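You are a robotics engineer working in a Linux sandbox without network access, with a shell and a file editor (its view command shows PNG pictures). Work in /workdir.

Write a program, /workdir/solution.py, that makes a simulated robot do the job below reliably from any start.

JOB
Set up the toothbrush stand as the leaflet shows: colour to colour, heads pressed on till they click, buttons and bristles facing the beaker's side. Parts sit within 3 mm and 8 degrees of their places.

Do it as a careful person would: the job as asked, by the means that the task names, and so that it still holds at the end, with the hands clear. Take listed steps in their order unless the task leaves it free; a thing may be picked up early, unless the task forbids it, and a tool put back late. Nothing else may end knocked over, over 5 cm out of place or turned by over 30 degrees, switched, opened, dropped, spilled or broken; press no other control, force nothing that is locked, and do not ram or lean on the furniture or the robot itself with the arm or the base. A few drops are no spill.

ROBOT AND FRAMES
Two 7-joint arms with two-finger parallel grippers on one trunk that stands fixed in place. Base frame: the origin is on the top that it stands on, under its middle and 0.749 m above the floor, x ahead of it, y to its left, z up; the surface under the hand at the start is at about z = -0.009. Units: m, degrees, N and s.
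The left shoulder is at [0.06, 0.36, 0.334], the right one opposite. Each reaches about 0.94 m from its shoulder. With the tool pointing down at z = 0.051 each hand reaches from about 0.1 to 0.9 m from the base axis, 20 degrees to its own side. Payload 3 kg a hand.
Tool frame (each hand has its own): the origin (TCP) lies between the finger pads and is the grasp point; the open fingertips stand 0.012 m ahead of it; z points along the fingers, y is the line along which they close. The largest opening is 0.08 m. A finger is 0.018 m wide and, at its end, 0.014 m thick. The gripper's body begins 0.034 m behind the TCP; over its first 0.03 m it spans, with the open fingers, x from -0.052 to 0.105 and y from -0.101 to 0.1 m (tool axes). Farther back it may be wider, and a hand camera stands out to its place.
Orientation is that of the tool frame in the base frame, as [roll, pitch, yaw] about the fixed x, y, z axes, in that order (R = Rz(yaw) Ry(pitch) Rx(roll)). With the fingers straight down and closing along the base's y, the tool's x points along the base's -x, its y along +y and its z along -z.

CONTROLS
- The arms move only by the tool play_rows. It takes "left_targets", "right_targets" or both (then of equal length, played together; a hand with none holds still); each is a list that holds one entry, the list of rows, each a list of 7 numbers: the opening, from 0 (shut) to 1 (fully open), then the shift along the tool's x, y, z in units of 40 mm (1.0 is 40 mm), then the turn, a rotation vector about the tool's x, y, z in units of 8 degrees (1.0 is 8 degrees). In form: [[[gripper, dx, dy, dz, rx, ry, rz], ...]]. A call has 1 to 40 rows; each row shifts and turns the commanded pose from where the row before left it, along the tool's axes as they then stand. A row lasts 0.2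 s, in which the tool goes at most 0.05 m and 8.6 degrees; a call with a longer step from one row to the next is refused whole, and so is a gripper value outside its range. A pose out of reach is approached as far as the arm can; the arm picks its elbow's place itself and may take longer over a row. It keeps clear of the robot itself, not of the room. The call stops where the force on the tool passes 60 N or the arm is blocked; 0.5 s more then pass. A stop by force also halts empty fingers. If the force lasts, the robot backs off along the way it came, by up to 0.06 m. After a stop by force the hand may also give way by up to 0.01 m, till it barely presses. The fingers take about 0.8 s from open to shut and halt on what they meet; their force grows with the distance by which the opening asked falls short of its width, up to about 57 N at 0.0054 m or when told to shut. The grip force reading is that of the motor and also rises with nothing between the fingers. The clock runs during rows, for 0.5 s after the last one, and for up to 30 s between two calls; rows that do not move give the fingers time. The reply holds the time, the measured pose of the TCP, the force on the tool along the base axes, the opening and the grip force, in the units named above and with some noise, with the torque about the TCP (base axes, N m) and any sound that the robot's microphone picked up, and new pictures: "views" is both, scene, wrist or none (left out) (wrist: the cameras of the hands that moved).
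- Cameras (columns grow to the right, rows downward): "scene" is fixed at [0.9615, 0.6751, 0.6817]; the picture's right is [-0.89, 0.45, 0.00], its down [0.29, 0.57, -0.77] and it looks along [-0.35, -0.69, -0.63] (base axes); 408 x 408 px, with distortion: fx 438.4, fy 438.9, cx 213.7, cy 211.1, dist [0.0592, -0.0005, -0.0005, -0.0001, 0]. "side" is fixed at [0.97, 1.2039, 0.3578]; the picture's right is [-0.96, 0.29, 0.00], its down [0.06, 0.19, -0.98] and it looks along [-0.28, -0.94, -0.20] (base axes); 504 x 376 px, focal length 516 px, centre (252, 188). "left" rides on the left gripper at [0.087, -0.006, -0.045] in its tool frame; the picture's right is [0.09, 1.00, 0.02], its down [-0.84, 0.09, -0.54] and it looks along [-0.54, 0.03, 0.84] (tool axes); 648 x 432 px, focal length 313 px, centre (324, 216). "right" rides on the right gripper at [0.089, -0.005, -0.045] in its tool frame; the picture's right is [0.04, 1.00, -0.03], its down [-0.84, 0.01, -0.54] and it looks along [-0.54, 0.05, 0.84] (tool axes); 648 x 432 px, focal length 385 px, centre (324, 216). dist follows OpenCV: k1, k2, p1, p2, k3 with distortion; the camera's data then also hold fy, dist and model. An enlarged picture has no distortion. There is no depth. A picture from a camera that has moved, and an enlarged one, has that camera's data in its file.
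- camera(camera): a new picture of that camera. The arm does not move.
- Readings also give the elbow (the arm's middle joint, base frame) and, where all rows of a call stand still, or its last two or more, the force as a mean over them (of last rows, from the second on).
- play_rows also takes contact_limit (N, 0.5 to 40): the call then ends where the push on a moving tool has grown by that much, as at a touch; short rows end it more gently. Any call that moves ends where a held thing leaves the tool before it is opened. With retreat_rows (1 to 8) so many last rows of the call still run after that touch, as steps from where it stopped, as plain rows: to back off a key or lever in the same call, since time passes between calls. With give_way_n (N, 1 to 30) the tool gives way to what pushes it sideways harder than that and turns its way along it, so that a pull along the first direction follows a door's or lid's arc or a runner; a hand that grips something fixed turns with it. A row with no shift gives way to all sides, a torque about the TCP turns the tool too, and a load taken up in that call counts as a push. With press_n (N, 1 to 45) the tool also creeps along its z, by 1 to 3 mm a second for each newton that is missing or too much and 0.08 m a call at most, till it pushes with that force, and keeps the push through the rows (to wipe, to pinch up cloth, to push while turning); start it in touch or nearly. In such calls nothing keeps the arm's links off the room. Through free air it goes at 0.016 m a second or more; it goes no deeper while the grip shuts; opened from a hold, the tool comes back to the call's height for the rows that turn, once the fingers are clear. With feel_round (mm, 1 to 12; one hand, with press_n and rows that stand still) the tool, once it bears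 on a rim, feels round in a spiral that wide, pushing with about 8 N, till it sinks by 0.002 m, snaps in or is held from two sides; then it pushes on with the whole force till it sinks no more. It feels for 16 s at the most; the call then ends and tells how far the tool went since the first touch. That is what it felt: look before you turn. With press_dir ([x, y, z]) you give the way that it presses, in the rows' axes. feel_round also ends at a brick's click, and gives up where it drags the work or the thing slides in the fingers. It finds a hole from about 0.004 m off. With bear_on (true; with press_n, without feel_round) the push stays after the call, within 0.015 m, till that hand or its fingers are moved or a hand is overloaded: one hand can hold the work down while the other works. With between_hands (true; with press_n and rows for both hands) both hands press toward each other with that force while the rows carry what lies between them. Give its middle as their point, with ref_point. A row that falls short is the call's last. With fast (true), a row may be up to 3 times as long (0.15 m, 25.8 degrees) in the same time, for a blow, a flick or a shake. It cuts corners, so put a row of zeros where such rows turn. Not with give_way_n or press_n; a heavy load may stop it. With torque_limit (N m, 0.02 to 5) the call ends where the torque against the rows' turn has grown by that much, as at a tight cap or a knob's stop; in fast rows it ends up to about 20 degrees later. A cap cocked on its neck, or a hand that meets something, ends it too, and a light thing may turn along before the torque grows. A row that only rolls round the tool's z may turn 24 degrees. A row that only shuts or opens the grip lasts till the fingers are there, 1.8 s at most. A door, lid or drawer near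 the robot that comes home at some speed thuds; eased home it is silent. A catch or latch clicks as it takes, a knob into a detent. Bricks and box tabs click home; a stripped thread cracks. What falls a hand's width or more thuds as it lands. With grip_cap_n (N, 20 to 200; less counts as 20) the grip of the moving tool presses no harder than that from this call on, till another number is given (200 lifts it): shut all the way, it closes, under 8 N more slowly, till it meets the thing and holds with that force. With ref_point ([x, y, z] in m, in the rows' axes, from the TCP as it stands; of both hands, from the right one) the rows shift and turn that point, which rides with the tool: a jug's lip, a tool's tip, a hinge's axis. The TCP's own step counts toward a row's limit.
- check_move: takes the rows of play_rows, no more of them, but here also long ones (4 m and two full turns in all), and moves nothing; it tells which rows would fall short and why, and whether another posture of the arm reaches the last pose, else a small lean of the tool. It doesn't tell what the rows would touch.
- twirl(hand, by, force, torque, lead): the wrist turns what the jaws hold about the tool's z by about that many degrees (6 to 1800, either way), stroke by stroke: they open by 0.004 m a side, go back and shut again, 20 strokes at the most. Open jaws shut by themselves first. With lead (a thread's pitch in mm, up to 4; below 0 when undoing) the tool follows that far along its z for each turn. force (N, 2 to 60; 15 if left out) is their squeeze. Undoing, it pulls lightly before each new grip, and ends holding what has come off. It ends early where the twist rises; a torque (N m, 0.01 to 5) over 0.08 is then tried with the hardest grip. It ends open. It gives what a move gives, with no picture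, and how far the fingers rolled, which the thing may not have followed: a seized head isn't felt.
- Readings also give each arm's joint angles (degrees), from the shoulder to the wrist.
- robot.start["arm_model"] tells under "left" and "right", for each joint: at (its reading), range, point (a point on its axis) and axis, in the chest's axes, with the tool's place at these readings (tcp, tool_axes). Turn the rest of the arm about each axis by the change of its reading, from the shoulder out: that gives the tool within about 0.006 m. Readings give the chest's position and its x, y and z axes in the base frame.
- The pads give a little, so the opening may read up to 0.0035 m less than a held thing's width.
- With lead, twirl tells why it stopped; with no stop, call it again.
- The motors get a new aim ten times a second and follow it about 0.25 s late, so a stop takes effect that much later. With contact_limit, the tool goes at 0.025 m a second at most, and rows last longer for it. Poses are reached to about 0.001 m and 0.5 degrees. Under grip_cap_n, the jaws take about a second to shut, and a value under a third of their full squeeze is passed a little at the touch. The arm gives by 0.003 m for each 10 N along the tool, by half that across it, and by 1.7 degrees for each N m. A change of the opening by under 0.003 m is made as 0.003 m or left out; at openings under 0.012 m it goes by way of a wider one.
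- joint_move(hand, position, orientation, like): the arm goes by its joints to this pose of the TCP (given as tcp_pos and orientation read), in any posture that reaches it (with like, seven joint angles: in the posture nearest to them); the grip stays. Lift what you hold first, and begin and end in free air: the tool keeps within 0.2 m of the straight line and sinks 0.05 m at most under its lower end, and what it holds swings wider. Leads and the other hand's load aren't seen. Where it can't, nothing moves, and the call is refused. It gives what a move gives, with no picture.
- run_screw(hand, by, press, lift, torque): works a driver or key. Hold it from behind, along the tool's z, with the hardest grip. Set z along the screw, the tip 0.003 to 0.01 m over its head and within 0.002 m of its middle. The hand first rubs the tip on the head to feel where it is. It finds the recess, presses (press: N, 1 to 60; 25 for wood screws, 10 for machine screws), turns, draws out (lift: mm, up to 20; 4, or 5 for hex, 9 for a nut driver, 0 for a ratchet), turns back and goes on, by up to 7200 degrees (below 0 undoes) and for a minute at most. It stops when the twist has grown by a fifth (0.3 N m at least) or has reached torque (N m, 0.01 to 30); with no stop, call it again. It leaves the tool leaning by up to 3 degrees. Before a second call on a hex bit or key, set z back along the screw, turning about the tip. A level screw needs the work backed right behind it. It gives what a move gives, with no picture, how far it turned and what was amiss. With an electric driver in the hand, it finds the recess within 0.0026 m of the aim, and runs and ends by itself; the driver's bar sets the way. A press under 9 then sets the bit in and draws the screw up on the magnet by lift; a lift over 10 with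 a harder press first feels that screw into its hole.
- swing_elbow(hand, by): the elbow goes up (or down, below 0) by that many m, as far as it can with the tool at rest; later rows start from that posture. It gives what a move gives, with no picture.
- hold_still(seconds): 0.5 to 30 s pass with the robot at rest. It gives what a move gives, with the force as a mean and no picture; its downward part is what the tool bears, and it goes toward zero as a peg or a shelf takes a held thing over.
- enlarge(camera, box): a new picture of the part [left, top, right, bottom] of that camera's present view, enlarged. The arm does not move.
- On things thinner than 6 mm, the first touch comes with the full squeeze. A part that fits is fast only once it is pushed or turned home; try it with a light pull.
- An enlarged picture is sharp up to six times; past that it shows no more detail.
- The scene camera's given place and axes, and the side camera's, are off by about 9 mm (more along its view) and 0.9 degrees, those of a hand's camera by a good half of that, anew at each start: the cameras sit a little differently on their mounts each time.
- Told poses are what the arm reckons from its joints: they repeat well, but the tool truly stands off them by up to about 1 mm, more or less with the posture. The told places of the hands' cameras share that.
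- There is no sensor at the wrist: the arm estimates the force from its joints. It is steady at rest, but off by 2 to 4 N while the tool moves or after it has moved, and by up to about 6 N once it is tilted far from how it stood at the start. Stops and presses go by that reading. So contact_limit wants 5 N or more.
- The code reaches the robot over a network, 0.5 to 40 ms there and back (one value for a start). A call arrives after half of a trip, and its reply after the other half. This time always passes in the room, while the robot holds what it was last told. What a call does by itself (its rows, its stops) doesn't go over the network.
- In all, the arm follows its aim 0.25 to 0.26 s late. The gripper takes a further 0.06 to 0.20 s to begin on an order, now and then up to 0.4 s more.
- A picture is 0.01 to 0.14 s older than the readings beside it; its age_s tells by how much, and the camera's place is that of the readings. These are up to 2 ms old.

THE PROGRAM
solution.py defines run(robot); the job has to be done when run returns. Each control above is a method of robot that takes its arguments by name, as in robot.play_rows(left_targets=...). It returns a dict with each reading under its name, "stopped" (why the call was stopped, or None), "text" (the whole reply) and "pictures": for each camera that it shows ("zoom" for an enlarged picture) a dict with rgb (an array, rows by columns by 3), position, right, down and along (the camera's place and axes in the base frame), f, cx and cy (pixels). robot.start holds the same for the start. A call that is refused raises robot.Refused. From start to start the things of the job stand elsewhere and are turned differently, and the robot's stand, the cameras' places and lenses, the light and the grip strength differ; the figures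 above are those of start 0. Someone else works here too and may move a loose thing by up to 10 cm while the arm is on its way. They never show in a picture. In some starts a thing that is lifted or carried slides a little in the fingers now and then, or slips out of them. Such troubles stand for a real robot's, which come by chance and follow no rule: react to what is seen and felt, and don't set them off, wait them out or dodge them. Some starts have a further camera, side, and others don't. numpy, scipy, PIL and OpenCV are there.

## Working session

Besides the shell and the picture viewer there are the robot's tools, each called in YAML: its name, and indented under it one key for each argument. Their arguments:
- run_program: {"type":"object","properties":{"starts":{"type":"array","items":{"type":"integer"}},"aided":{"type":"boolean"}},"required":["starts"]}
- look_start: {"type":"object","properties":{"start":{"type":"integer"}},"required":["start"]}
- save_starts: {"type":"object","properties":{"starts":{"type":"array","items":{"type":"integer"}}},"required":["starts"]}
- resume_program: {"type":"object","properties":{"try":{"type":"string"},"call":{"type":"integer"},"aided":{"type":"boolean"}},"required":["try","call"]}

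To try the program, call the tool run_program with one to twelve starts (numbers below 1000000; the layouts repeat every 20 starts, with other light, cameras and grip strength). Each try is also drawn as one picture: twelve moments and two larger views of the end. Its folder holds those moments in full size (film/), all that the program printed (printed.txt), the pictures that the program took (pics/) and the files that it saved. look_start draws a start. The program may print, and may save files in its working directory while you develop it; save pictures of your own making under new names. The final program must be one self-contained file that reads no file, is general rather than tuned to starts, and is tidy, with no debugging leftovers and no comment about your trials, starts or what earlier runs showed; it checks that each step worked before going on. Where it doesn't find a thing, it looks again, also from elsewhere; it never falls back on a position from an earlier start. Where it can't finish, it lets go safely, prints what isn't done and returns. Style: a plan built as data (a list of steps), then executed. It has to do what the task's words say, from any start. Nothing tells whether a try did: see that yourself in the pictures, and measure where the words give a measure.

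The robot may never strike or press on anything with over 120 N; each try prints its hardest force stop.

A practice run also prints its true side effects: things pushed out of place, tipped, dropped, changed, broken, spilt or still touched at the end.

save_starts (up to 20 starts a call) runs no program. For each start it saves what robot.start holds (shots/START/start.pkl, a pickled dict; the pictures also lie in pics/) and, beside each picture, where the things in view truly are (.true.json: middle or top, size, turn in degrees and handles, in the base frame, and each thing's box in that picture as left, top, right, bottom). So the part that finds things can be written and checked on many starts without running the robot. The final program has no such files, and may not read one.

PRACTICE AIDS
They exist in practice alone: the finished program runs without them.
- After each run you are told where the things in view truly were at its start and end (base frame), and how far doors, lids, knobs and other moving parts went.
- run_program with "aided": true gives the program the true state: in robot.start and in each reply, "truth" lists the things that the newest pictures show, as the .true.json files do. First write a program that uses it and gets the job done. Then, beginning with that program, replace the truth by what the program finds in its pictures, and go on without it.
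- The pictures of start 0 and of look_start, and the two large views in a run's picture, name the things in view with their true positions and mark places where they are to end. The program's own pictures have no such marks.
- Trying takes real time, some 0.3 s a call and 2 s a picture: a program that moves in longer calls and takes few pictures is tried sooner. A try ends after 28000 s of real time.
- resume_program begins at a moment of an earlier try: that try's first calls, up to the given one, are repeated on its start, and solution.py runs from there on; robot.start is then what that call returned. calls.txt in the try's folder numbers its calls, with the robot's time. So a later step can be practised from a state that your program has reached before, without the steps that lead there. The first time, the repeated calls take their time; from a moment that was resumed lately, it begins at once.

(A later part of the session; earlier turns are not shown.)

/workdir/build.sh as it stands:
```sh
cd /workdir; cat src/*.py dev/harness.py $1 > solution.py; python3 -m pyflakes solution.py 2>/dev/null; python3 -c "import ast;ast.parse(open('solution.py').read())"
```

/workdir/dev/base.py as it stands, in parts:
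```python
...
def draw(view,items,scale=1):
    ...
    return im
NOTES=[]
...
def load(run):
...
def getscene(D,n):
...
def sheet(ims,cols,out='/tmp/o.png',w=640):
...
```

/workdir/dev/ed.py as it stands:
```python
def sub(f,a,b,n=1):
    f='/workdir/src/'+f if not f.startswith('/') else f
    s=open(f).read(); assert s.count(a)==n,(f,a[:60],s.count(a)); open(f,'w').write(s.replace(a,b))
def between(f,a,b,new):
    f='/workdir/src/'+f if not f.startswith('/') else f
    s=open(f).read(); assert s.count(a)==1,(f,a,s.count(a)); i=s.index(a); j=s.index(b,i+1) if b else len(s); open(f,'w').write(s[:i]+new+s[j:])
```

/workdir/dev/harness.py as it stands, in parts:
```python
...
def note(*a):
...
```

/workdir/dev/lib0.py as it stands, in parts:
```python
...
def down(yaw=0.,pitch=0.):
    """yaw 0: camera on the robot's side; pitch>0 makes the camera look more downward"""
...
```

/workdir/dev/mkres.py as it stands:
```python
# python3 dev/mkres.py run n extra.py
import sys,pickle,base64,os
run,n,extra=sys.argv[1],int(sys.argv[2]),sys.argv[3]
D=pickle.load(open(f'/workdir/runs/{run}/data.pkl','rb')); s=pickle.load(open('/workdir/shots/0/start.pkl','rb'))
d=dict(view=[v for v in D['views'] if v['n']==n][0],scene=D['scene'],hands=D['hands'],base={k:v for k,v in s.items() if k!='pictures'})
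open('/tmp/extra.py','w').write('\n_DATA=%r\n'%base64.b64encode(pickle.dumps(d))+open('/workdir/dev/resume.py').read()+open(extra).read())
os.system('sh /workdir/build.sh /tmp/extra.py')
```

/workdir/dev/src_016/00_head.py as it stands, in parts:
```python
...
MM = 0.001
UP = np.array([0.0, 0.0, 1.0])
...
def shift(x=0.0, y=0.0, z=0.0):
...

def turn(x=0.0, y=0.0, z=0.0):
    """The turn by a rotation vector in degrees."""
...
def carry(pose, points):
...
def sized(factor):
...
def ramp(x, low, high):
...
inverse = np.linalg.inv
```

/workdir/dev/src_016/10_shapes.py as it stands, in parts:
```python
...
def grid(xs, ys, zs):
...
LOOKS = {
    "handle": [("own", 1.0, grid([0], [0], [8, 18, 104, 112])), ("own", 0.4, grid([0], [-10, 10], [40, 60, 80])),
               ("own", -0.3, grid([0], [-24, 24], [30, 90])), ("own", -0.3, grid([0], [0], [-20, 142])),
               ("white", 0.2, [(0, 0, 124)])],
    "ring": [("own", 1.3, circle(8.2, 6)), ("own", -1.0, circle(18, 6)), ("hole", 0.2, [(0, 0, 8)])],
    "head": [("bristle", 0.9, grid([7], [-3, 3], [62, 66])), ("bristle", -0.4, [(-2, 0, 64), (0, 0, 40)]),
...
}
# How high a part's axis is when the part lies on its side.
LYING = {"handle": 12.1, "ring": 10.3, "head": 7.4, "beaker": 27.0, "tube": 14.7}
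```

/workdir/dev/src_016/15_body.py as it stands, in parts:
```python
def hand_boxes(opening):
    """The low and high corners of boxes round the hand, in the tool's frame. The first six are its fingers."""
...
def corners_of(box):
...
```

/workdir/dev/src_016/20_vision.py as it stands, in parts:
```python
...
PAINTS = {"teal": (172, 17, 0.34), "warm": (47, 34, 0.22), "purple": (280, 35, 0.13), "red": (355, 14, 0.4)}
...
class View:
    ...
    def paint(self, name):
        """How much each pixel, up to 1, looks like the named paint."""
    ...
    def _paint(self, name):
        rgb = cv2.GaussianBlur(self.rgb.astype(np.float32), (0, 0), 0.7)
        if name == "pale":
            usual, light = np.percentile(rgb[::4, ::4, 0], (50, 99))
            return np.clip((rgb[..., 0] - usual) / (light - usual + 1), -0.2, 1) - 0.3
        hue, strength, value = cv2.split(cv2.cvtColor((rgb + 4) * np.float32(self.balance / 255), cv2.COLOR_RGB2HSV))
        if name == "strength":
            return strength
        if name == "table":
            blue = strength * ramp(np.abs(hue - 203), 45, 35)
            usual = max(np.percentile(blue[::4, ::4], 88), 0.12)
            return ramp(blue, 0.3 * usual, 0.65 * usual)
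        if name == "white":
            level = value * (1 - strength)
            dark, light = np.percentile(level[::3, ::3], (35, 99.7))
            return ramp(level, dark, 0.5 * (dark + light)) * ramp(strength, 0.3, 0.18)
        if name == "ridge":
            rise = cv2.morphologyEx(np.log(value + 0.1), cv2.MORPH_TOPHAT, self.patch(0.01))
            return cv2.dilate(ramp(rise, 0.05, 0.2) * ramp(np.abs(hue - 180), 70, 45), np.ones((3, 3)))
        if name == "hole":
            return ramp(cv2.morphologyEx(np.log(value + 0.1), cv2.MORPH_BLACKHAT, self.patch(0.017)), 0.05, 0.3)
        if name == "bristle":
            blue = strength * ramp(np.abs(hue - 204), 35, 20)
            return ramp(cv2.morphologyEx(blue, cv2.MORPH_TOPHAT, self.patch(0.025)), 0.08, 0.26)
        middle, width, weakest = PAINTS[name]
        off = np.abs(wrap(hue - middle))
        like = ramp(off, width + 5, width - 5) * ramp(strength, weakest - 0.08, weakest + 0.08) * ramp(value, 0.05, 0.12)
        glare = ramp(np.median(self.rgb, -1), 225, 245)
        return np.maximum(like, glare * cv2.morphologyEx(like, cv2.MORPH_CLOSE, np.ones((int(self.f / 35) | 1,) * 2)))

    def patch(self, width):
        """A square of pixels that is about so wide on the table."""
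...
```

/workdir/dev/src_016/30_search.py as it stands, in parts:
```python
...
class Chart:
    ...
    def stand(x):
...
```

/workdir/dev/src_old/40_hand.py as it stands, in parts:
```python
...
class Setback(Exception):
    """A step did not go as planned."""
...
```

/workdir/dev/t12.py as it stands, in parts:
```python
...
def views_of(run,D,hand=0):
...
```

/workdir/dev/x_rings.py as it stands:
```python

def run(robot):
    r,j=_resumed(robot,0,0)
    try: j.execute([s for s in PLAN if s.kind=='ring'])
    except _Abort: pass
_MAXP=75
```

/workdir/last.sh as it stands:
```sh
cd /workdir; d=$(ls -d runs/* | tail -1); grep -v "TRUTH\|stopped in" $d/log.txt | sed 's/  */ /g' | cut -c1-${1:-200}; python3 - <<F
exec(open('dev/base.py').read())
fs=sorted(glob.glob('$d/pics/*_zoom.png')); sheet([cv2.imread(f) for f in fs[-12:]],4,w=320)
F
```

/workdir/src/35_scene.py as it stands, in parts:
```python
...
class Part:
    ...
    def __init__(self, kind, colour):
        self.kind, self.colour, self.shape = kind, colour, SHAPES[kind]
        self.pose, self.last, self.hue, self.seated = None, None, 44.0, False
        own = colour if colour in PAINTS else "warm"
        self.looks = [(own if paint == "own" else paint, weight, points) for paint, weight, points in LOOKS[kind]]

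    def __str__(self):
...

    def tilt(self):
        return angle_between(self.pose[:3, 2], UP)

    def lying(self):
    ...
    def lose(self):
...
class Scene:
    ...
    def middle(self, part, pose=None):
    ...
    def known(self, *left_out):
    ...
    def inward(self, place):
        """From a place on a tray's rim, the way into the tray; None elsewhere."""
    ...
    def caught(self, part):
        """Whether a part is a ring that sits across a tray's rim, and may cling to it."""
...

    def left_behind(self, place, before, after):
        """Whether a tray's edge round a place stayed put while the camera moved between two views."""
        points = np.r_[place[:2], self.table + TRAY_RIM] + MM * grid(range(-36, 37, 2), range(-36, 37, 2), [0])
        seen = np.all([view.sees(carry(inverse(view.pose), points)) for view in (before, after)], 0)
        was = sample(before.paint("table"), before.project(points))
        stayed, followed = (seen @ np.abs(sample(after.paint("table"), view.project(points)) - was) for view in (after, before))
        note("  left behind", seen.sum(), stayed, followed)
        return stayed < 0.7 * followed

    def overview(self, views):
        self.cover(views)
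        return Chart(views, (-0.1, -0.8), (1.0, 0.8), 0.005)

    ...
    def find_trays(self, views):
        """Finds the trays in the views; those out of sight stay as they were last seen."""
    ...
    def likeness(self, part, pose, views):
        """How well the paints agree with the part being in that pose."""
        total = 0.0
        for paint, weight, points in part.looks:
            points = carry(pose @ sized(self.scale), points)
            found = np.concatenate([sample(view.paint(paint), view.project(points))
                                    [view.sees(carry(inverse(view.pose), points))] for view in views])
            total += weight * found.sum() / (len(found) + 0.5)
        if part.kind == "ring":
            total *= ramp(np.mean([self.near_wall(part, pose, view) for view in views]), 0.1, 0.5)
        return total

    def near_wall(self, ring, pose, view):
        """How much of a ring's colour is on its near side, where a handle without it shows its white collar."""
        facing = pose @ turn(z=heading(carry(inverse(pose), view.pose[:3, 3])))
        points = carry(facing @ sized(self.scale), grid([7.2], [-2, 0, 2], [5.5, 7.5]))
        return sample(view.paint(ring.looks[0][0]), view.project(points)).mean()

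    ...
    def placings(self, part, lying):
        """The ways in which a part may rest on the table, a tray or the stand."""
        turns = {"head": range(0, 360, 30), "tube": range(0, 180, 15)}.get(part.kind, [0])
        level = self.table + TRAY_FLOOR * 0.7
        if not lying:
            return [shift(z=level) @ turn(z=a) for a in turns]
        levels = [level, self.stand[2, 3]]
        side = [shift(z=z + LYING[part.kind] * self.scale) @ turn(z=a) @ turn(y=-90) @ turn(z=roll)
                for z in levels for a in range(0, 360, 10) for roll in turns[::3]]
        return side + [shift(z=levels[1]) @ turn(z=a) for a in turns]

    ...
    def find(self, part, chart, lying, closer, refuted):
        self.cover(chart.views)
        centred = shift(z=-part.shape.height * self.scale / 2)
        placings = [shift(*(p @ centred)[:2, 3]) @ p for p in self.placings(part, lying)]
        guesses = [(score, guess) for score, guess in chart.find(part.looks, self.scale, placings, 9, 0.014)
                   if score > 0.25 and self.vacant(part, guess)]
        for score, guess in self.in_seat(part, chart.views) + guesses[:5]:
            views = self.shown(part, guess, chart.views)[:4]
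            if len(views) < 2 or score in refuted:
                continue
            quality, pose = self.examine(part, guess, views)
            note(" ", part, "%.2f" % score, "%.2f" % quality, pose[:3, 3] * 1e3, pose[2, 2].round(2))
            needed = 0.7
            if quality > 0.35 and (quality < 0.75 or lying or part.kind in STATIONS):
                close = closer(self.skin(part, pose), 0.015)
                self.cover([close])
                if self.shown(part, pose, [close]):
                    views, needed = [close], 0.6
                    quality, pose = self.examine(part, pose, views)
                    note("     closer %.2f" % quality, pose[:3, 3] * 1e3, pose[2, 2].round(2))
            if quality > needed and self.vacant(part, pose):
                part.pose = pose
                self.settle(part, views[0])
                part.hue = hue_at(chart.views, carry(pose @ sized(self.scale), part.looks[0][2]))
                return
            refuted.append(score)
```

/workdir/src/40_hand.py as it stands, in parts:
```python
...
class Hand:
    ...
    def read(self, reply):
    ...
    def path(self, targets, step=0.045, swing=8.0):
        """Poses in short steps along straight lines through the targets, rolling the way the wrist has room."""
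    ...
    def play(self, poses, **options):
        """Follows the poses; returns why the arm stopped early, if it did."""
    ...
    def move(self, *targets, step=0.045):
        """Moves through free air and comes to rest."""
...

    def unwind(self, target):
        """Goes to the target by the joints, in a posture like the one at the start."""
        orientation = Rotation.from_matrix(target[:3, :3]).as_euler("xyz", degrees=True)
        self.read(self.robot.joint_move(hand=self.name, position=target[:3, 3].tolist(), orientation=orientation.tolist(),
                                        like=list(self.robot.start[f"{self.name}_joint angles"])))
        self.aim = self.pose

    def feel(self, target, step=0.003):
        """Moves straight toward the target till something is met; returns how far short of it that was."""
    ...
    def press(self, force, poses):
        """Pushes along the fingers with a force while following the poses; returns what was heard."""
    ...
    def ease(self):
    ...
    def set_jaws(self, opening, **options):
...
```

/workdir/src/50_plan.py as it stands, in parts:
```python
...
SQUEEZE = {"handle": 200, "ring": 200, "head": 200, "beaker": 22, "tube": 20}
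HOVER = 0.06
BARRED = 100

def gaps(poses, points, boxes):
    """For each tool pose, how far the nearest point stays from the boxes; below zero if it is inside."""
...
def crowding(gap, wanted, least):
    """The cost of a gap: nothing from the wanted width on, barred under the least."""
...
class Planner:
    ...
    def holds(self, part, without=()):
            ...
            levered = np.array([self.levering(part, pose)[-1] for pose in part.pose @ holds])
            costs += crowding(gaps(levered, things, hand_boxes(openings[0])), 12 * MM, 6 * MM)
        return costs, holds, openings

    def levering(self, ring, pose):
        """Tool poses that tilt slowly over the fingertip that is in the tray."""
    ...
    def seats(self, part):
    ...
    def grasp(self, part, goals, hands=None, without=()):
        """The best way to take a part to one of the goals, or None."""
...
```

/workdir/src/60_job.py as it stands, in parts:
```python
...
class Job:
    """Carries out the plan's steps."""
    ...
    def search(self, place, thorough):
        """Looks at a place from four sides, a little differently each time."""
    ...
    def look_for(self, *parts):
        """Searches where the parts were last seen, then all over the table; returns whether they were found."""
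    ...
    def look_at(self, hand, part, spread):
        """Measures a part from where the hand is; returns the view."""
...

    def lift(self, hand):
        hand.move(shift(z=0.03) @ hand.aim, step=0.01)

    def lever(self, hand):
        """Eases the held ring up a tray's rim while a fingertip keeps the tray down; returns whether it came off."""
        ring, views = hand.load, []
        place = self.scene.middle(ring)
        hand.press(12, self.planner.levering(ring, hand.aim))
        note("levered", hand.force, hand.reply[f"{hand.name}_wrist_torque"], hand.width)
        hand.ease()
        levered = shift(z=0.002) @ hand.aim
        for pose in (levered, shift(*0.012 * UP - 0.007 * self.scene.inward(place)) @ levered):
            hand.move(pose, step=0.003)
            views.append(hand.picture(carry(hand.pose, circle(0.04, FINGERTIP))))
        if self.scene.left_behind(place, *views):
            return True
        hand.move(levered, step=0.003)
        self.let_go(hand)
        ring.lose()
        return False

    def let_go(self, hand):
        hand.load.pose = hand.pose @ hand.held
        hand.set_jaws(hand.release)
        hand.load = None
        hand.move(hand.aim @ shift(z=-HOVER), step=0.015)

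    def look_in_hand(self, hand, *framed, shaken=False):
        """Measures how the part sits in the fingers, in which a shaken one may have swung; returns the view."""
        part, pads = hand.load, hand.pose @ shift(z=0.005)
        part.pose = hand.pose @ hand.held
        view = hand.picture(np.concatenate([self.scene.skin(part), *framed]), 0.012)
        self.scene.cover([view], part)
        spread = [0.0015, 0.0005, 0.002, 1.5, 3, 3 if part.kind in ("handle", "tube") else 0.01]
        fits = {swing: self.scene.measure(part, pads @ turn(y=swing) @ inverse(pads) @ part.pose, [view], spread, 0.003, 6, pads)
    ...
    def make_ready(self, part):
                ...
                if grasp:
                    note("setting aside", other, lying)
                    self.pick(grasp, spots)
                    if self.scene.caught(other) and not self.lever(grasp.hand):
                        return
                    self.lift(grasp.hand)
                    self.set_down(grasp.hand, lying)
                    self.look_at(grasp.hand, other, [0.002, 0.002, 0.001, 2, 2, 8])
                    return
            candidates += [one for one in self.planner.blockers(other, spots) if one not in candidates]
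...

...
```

View /tmp/o.png

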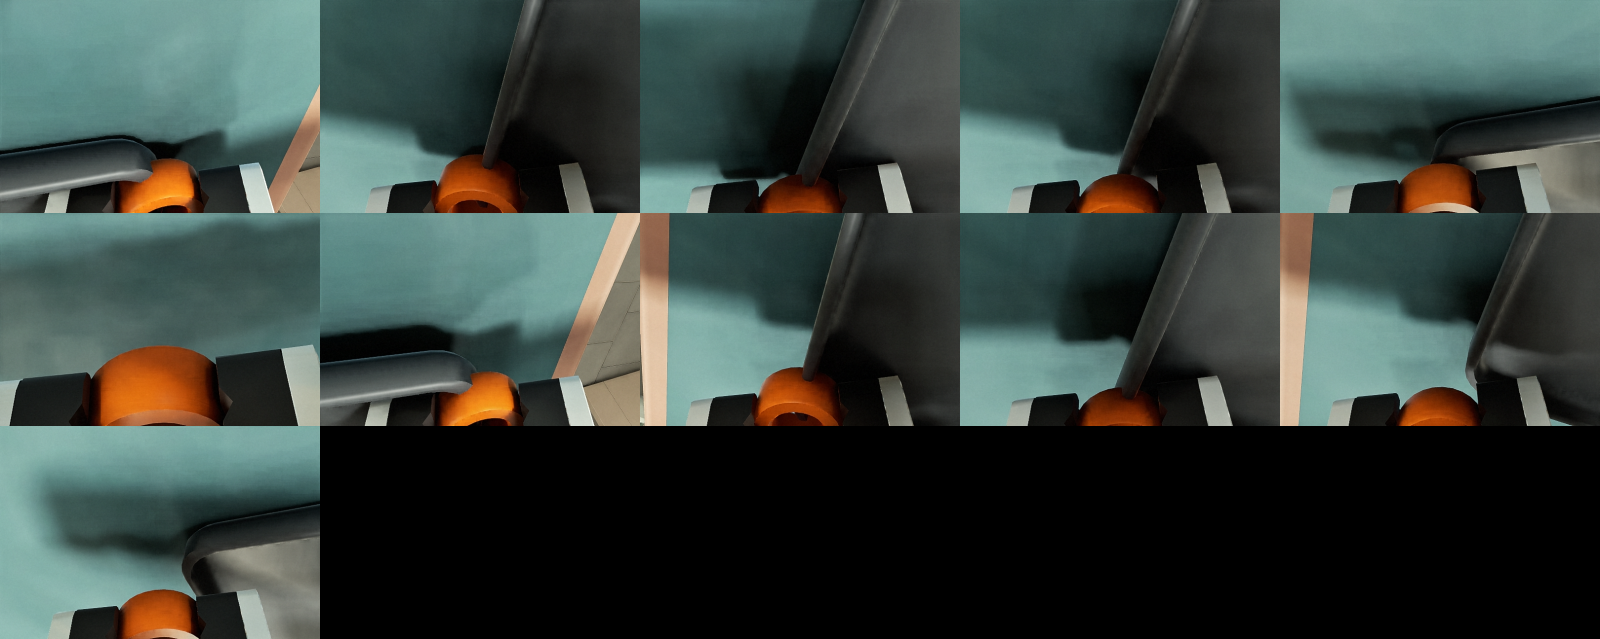

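```bash
cd /workdir && python3 - <<'E'
exec(open('/workdir/dev/ed.py').read())
between('35_scene.py',"    def left_behind(","    def overview(","")
between('60_job.py',"    def lift(","    def let_go(",'''    def lift(self, hand):
        if self.scene.caught(hand.load):
            self.lever(hand)
        hand.move(shift(z=0.03) @ hand.aim, step=0.01)

    def lever(self, hand):
        """Eases the held ring off a tray's rim, stroke by stroke, while a fingertip keeps the tray down.

        The ring is free once that fingertip, set down farther out, lands on the rim: the tray has not come along.
        """
        ring, outward = hand.load, -TRIAL_SHIFT * self.scene.inward(self.scene.middle(hand.load))
        stroke = self.planner.levering(ring, hand.aim)
        for _ in range(10):
            hand.press(12, stroke)
            note("levered", hand.pose[:3, 3] * 1e3, hand.force, hand.reply[f"{hand.name}_wrist_torque"], hand.width)
            levered = hand.pose
            hand.ease()
            over, beside = shift(z=0.012) @ levered, shift(*outward) @ shift(z=0.012) @ levered
            hand.edge(over, beside)
            short = hand.feel(shift(z=-0.009) @ beside, 0.002)
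            note("  trial %.1f" % (short * 1e3), hand.force, hand.width)
            if short and hand.feel(shift(z=-0.01) @ beside, 0.002):
                return
            hand.edge(beside, over, shift(z=0.001) @ levered)
            hand.set_jaws(hand.release)
            hand.edge(shift(z=0.002) @ levered, shift(z=0.003) @ stroke[0], stroke[0])
            hand.set_jaws(0)
            if abs(hand.width - 20 * self.scene.scale) > 4 * MM:
                break
        self.let_go(hand)
        ring.lose()
        raise Setback(f"the {ring} does not come off the tray's rim")

''')
sub('40_hand.py',"    def unwind(",'''    def edge(self, *targets):
        """Moves slowly, for where the hand may be in touch with something."""
        self.play(self.path(targets, 0.002, 1.5))

    def unwind(''')
sub('50_plan.py',"HOVER = 0.06\n","HOVER, TRIAL_SHIFT = 0.06, 0.014\n")
sub('50_plan.py','''            costs += crowding(gaps(levered, things, hand_boxes(openings[0])), 12 * MM, 6 * MM)
''','''            for aside in (0 * UP, -TRIAL_SHIFT * self.scene.inward(self.scene.middle(part))):
                costs += crowding(gaps(shift(*aside) @ levered, things, hand_boxes(openings[0])), 10 * MM, 4 * MM)
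''')
sub('60_job.py',"hand.move(hand.aim @ shift(z=-HOVER), step=0.015)\n\n    def look_in","hand.move(*[hand.aim @ shift(z=-z) for z in (0.003, 0.007, 0.012, 0.02, HOVER)], step=0.015)\n\n    def look_in")
E
python3 dev/mkres.py 016_start133 54 dev/x_rings.py
```

```text
(no output)
```

resume_program:
  try: "016_start133"
  call: 225
  aided: true

```text
start 133: the program ran to its end; ended at 659 s after 138 calls; force stops 0; side effects: none; picture: runs/024_start133/film.png
truly, at the start (base frame, m): toothbrush stand middle [0.471, 0.031, 0.01], turned 103.0 degrees; toothbrush handle middle [0.532, -0.158, 0.075], turned 60.0 degrees; marker ring middle [0.507, 0.299, 0.004], turned -46.0 degrees; toothbrush handle middle [0.429, -0.278, 0.075], turned -93.0 degrees; marker ring middle [0.566, 0.418, 0.005], turned 10.0 degrees; toothbrush handle middle [0.465, -0.173, 0.075], turned -155.0 degrees; marker ring middle [0.542, 0.376, 0.004], turned 70.0 degrees; toothbrush handle middle [0.542, -0.263, 0.075], turned -129.0 degrees; marker ring middle [0.405, 0.445, 0.0], turned -38.0 degrees; rinsing beaker middle [0.612, -0.282, 0.038], turned 113.0 degrees; travel toothpaste middle [0.465, 0.451, 0.059], turned 7.0 degrees; brush head middle [0.463, 0.24, 0.035], turned 87.0 degrees; brush head middle [0.445, 0.275, 0.035], turned 141.0 degrees; brush head middle [0.477, 0.312, 0.035], turned 73.0 degrees; brush head middle [0.446, 0.353, 0.035], turned 157.0 degrees; brush head tray middle [0.458, 0.298, 0.003], turned 100.0 degrees
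truly, at the end (base frame, m): toothbrush stand middle [0.471, 0.031, 0.01], turned 103.0 degrees; toothbrush handle middle [0.45, -0.064, 0.079], turned 106.0 degrees; marker ring middle [0.45, -0.065, 0.129], turned -122.0 degrees; toothbrush handle middle [0.437, -0.007, 0.079], turned 103.0 degrees; marker ring middle [0.437, -0.007, 0.129], turned -14.0 degrees; toothbrush handle middle [0.424, 0.052, 0.079], turned 105.0 degrees; marker ring middle [0.424, 0.051, 0.129], turned 40.0 degrees; toothbrush handle middle [0.411, 0.109, 0.079], turned 101.0 degrees; marker ring middle [0.411, 0.109, 0.129], turned -174.0 degrees; rinsing beaker middle [0.612, -0.282, 0.038], turned 113.0 degrees; travel toothpaste middle [0.465, 0.451, 0.059], turned 7.0 degrees; brush head middle [0.483, 0.252, 0.035], turned 84.0 degrees; brush head middle [0.466, 0.287, 0.035], turned 138.0 degrees; brush head middle [0.5, 0.323, 0.035], turned 71.0 degrees; brush head middle [0.501, 0.582, 0.031], turned -180.0 degrees; leaflet middle [0.172, -0.035, 0.128], turned 96.0 degrees
Setback: a hand is not free.
Setback: a hand is not free.
```

```bash
cd /workdir; sh last.sh 130 | grep  "SETB\|lever\|trial\|pick\|resync\|lost\|tray\|look ring\|in hand\|lowered" | head -60;  python3 dev/mkres.py 016_start135 54 dev/x_rings.py
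```

```text
[13 p3] pick head (purple) left 0.6 [445.6 351.8 50.1] lean 0 turn -165 open 24.8
[20 p4] in hand 0.96 [-0.7 -0.3 0. ] [-0.8 0.2 -0. ] w 7.0
[29 p6] look ring (orange) 0.97 1.36 [-1.2 -0.8 1.1] [0.7 0.1 0. ]
[30 p6] pick ring (orange) left 2.6 [566.5 417.2 14.8] lean 0 turn 115 open 27.8
[38 p6] levered [566.5 416.3 14.5] [-0.2 -0.7 12.3] [-0.41, 1.17, -0.02] 0.0203
[41 p6] trial 0.0 [-0.3 -0.5 0.7] 0.0203
[49 p6] levered [567.3 417.3 15.8] [-1.7 1. 13.2] [-0.17, 0.5, 0.05] 0.0203
[52 p6] trial 7.2 [-0.5 0.4 -0.1] 0.0
[53 p6] SETBACK a hand is not free
[67 p10] tray 0.94 [477.4 310.4 5.5]
[67 p10] lost head (teal)
[67 p10] lost head (orange)
[67 p10] lost head (yellow)
[75 p15] look ring (orange) 0.97 1.24 [ 0.8 0.7 -0.4] [ 8.3 -2.9 -0. ]
[76 p15] pick ring (orange) left 1.7 [591.8 423.6 18.1] lean 0 turn 109 open 28.0
[84 p15] levered [591.6 422.4 15.9] [ 0.2 0.7 11.6] [-0.27, 0.56, -0.09] 0.0203
[87 p15] trial 0.0 [-0.3 2.2 -0.2] 0.0199
[95 p15] levered [592.1 423. 15.6] [-2.2 1.2 13.3] [-0.2, 0.46, -0.16] 0.0195
[98 p15] trial 5.1 [-0.5 1.5 2.7] 0.0195
[99 p15] SETBACK a hand is not free
[104 p16] in hand 0.96 [-2.1 -0.2 -2.6] [ 0.2 12.3 0. ] w 19.5
[120 p20] tray 1.00 [481.3 309.2 5.5]
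[125 p22] look ring (orange) 0.97 1.36 [-0. 0.3 0.1] [0.5 1.5 0. ]
[126 p22] pick ring (orange) left 0.5 [589.8 160.5 10. ] lean 0 turn -172 open 27.8
[133 p23] in hand 0.95 [-1.2 -0.3 0.3] [0.1 0.9 0. ] w 20.3
[135 p23] lowered [-0.8 -0.2 -0.8] [1.1 0.4 0.5]
[138 p24] look ring (orange) 0.94 0.98 [0.8 0.3 0.3] [-0.1 0.4 -0. ]
```

resume_program:
  try: "016_start135"
  call: 225
  aided: true

```text
start 135: the program ran to its end; ended at 515 s after 70 calls; force stops 0; side effects: none; picture: runs/025_start135/film.png
truly, at the start (base frame, m): toothbrush stand middle [0.444, -0.058, 0.014], turned 92.0 degrees; toothbrush handle middle [0.381, -0.295, 0.08], turned -41.0 degrees; marker ring middle [0.544, 0.357, 0.004], turned 45.0 degrees; toothbrush handle middle [0.458, -0.283, 0.08], turned 33.0 degrees; marker ring middle [0.536, 0.143, 0.008], turned -143.0 degrees; toothbrush handle middle [0.419, -0.407, 0.08], turned 118.0 degrees; marker ring middle [0.669, 0.218, 0.009], turned 113.0 degrees; toothbrush handle middle [0.472, -0.407, 0.08], turned 165.0 degrees; marker ring middle [0.632, 0.23, 0.008], turned -48.0 degrees; rinsing beaker middle [0.552, -0.363, 0.043], turned 154.0 degrees; travel toothpaste middle [0.441, 0.287, 0.068], turned 93.0 degrees; brush head middle [0.478, 0.173, 0.04], turned 40.0 degrees; brush head middle [0.503, 0.199, 0.04], turned 89.0 degrees; brush head middle [0.551, 0.231, 0.04], turned 12.0 degrees; brush head middle [0.54, 0.268, 0.04], turned 43.0 degrees; handle tray middle [0.486, -0.332, 0.005], turned 97.0 degrees
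truly, at the end (base frame, m): toothbrush stand middle [0.444, -0.058, 0.014], turned 92.0 degrees; toothbrush handle middle [0.406, -0.151, 0.085], turned 91.0 degrees; marker ring middle [0.406, -0.151, 0.136], turned -6.0 degrees; toothbrush handle middle [0.403, -0.09, 0.085], turned 93.0 degrees; marker ring middle [0.403, -0.09, 0.136], turned -156.0 degrees; toothbrush handle middle [0.402, -0.03, 0.085], turned 93.0 degrees; marker ring middle [0.401, -0.029, 0.136], turned 61.0 degrees; toothbrush handle middle [0.399, 0.031, 0.085], turned 91.0 degrees; marker ring middle [0.398, 0.031, 0.136], turned -78.0 degrees; rinsing beaker middle [0.552, -0.363, 0.043], turned 154.0 degrees; travel toothpaste middle [0.449, 0.287, 0.068], turned 90.0 degrees; brush head middle [0.481, 0.173, 0.04], turned 38.0 degrees; brush head middle [0.506, 0.198, 0.04], turned 86.0 degrees; brush head middle [0.556, 0.228, 0.04], turned 10.0 degrees; brush head middle [0.546, 0.265, 0.04], turned 40.0 degrees; leaflet middle [0.192, 0.006, 0.132], turned 99.0 degrees
Setback: a hand is not free.
```

```bash
cd /workdir; sh last.sh 130 | grep  "SETB\|lever\|trial\|pick\|resync\|lost\|tray\|look ring\|in hand\|lowered" | head -60
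```

```text
[6 p3] look ring (purple) 0.98 1.31 [-0.3 0.6 0.9] [-0.6 0.7 0. ]
[7 p3] pick ring (purple) left 1.5 [669.2 217.4 18.3] lean 0 turn -133 open 28.4
[15 p3] levered [669.4 218.3 18. ] [-4.7 -0.8 12.2] [0.5, 0.53, 0.01] 0.0198
[18 p3] trial 0.0 [-1.2 0.5 -2.2] 0.0198
[26 p3] levered [670.8 217. 19.1] [-1.2 -0.1 11.3] [0.41, -0.01, 0.29] 0.0198
[29 p3] trial 4.5 [-3.7 -0.9 -0.1] 0.0198
[30 p3] SETBACK a hand is not free
[35 p4] in hand 0.84 [-0.4 0.2 -5.9] [ 5.6 -2.8 0. ] w 19.8
[51 p8] tray 0.95 [529.6 217.2 9.3]
[51 p8] tray 0.18 [819.1 404.8 9.3]
[57 p10] look ring (purple) 0.95 1.36 [-0. 0.3 0.7] [0.5 1.7 0. ]
[58 p10] pick ring (purple) left 1.0 [652. 366.8 13.8] lean 0 turn 176 open 28.5
[65 p11] in hand 0.88 [-0.7 -0.4 0.4] [-0.2 0.4 -0. ] w 20.1
[67 p11] lowered [-0.6 0. -0.2] [-1.6 0.3 0. ]
[70 p12] look ring (purple) 0.99 0.89 [ 0.4 0.3 -0. ] [-0.1 0.4 -0.2]
```

```bash
cd /workdir && python3 - <<'E'
exec(open('/workdir/dev/ed.py').read())
sub('60_job.py','''                    if self.scene.caught(other) and not self.lever(grasp.hand):
                        return
''','')
between('60_job.py',"        for _ in range(10):\n            hand.press(12","        self.let_go(hand)\n        ring.lose()",'''        for _ in range(10):
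            hand.press(12, stroke)
            note("levered", hand.pose[:3, 3] * 1e3, hand.force, hand.reply[f"{hand.name}_wrist_torque"], hand.width)
            levered = hand.pose
            hand.ease()
            over, beside = shift(z=0.012) @ levered, shift(*outward) @ shift(z=0.012) @ levered
            hand.edge(over, beside)
            free = all(hand.feel(shift(z=-depth) @ beside, 0.002) for depth in (0.009, 0.01))
            note("  trial", free, hand.pose[2, 3] - levered[2, 3], hand.width)
            if hand.width < 0.015:
                break
            if free:
                return
            hand.edge(beside, over, shift(z=0.001) @ levered)
            hand.set_jaws(hand.release)
            hand.edge(shift(z=0.002) @ levered, shift(z=0.003) @ stroke[0], stroke[0])
            hand.set_jaws(0)
            if hand.width < 0.015:
                break
''')
E
sh build.sh
cat > dev/t13.py <<'E'
exec(open('/workdir/dev/t12.py').read().split("if __name__")[0])
D=load('016_start133'); S=getscene(D,54); V=views_of('021_start133',D)[6:10]
for v in V: v.fingers=[carry(v.hand,corners_of(b+[[-MM],[MM]])) for b in hand_boxes(.08)[:6]]
print([(v.file,v.f) for v in V])
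S.find_trays(V); t=time.time()
S.search(V,np.array([.56,.41,.026]),lambda *a:V[-1],True); print('\n'.join(NOTES),time.time()-t)
sheet([draw(v,[(p.shape,p.pose@sized(S.scale)) for p in S.known() if p.kind=='head']) for v in V[2:]]+[np.uint8(np.dstack([v.paint('bristle'),v.paint('white'),v.paint('white')])*255) for v in V[2:]],2)
E
python3 dev/t13.py
```

```text
[('309_zoom.png', 1329.5), ('313_zoom.png', 341.6), ('316_zoom.png', 341.6), ('319_zoom.png', 341.6)]
lost head (teal)
lost head (purple)
lost head (yellow)
  head (teal) 0.90 0.78 [500.2  579.21  -3.68] 1.0
     closer 0.62 [500.45 578.47  -3.92] 1.0
  head (purple) 0.62 0.28 [501.41 594.36  -2.35] 1.0
  head (purple) 0.59 0.80 [450.39 235.27   0.03] 1.0
     closer 0.75 [450.34 235.33   0.8 ] 1.0
  head (yellow) 0.42 0.29 [440.54 219.82  -1.5 ] 1.0
  head (yellow) 0.41 0.39 [507.01 580.51  -1.45] 1.0
     closer 0.13 [500.8  582.34  -0.28] 1.0
  head (yellow) 0.41 0.24 [438.78 236.1   -0.18] 1.0
  head (yellow) 0.72 0.41 [385.25 123.73  25.5 ] 0.15
  head (yellow) 0.65 0.32 [383.79 206.07  15.13] -0.13
  head (yellow) 0.65 0.40 [395.08 139.71  33.51] 0.05
  head (yellow) 0.65 0.46 [494.07 214.78  13.17] -0.18 4.189784049987793
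```

View /tmp/o.png

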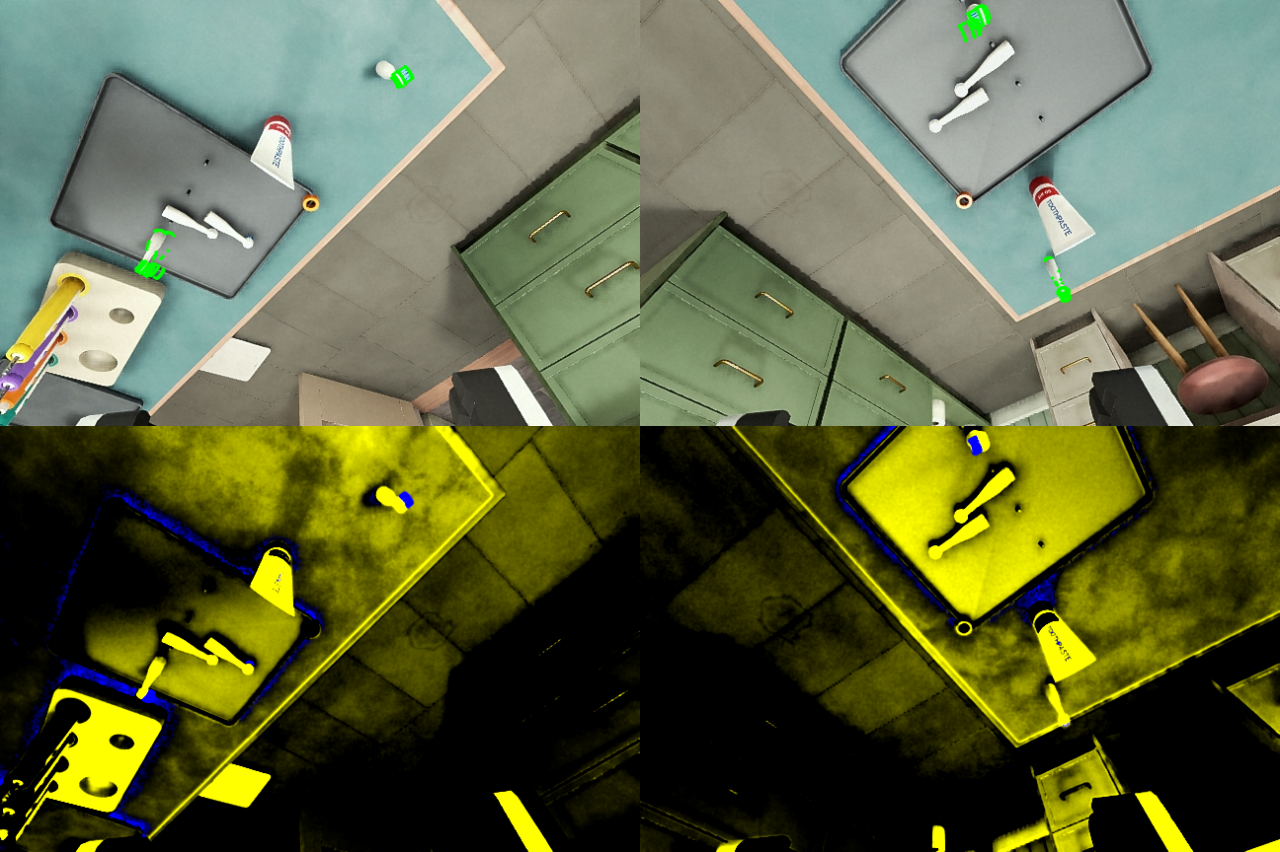

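```bash
cd /workdir && python3 - <<'E'
exec(open('/workdir/dev/ed.py').read())
sub('10_shapes.py',"# How high a part's axis",'''LYING_HEAD = [("slim", 0.7, grid([0], [0], [12, 28, 44, 64])), ("slim", 0.4, grid([0], [-4.5, 4.5], [4, 16])),
              ("slim", -0.5, grid([0], [-8, 8], [44, 52])), ("slim", -0.5, [(0, -14, 12), (0, 14, 12), (0, 0, -7), (0, 0, 78)])]
# How high a part's axis''')
sub('20_vision.py','''        if name == "ridge":''','''        if name == "slim":
            return ramp(cv2.morphologyEx(np.log(value * (1 - strength) + 0.1), cv2.MORPH_TOPHAT, self.patch(0.02)), 0.05, 0.3)
        if name == "ridge":''')
sub('35_scene.py','''        own = colour if colour in PAINTS else "warm"
        self.looks = [(own if paint == "own" else paint, weight, points) for paint, weight, points in LOOKS[kind]]
''','''        self.paint = colour if colour in PAINTS else "warm"
''')
sub('35_scene.py','''    def tilt(self):''','''    def looks(self, lying=False):
        looks = LYING_HEAD if lying and self.kind == "head" else LOOKS[self.kind]
        return [(self.paint if paint == "own" else paint, weight, points) for paint, weight, points in looks]

    def tilt(self):''')
sub('35_scene.py',"in part.looks:","in part.looks(pose[2, 2] < 0.7):")
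sub('35_scene.py',"ring.looks[0][0]","ring.paint")
sub('35_scene.py',"chart.find(part.looks,","chart.find(part.looks(lying),")
sub('35_scene.py',"part.looks[0][2]","part.looks()[0][2]")
sub('35_scene.py','''        levels = [level, self.stand[2, 3]]
''','''        levels, rolls = [level, self.stand[2, 3]], [180] if part.kind == "head" else turns[::3]
''')
sub('35_scene.py',"for roll in turns[::3]]","for roll in rolls]")
sub('60_job.py','''                    note("setting aside", other, lying)
''','''                    note("setting aside", other, lying)
                    unsure = other.lying() or self.scene.caught(other)
''')
sub('60_job.py','''                    self.look_at(grasp.hand, other, [0.002, 0.002, 0.001, 2, 2, 8])
''','''                    if unsure:
                        other.lose()
                        self.look_for(other)
                    else:
                        self.look_at(grasp.hand, other, [0.002, 0.002, 0.001, 2, 2, 8])
''')
E
sh build.sh; python3 dev/t13.py | tail -8; python3 -c "
exec(open('/workdir/dev/base.py').read()); print((turn(y=-90)@turn(z=180))[:3,:3])"
```

```text
  head (purple) 0.59 0.80 [450.39 235.27   0.03] 1.0
     closer 0.75 [450.34 235.33   0.8 ] 1.0
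  head (yellow) 0.42 0.29 [440.54 219.82  -1.5 ] 1.0
  head (yellow) 0.41 0.39 [507.01 580.51  -1.45] 1.0
     closer 0.13 [500.8  582.34  -0.28] 1.0
  head (yellow) 0.41 0.24 [438.78 236.1   -0.18] 1.0
  head (yellow) 0.81 0.87 [475.39 306.67   7.52] 0.05
     closer 0.92 [475.29 306.66   8.31] 0.04 3.480700969696045
[[-0. -0. -1.]
 [ 0. -1.  0.]
 [-1. -0.  0.]]
```

```bash
cd /workdir && cat > dev/x_drop.py <<'E'

_carry=Job.carry_to_seat; _DROP={}
def _carry2(self,hand,height):
    if not _DROP:
        import os,re
        rng=np.random.default_rng(int(abs(self.scene.stand[0,3])*1e6)); _DROP['rng']=rng
        ks=list(rng.permutation(['handle','ring','head'])[:1])+list(rng.permutation(['head','beaker','tube'])[:1])
        for k in ks: _DROP[k]=int(rng.integers(0,4)) if k in('handle','ring','head') else 0
    part=hand.load; _DROP[part.kind]=_DROP.get(part.kind,-1)-1
    if _DROP[part.kind]==-1:
        goal=self.planner.goal(hand,part,inverse(hand.held),hand.release,self.planner.seats(part))[1]
        route=self.route(hand,shift(z=height)@goal@inverse(hand.held)); n=int(len(route)*max(0,_DROP['rng'].uniform(-.4,.5)))
        if n: hand.move(*route[:n])
        note('SETBACK forced drop',part,(hand.pose@hand.held)[:3,3]*1e3)
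        hand.set_jaws(hand.release); hand.move(shift(z=.03)@hand.aim); hand.set_jaws(0)
        raise Setback('dropped')
    return _carry(self,hand,height)
Job.carry_to_seat=_carry2
_MAXP=190
E
sh build.sh dev/x_drop.py
```

```text
(no output)
```

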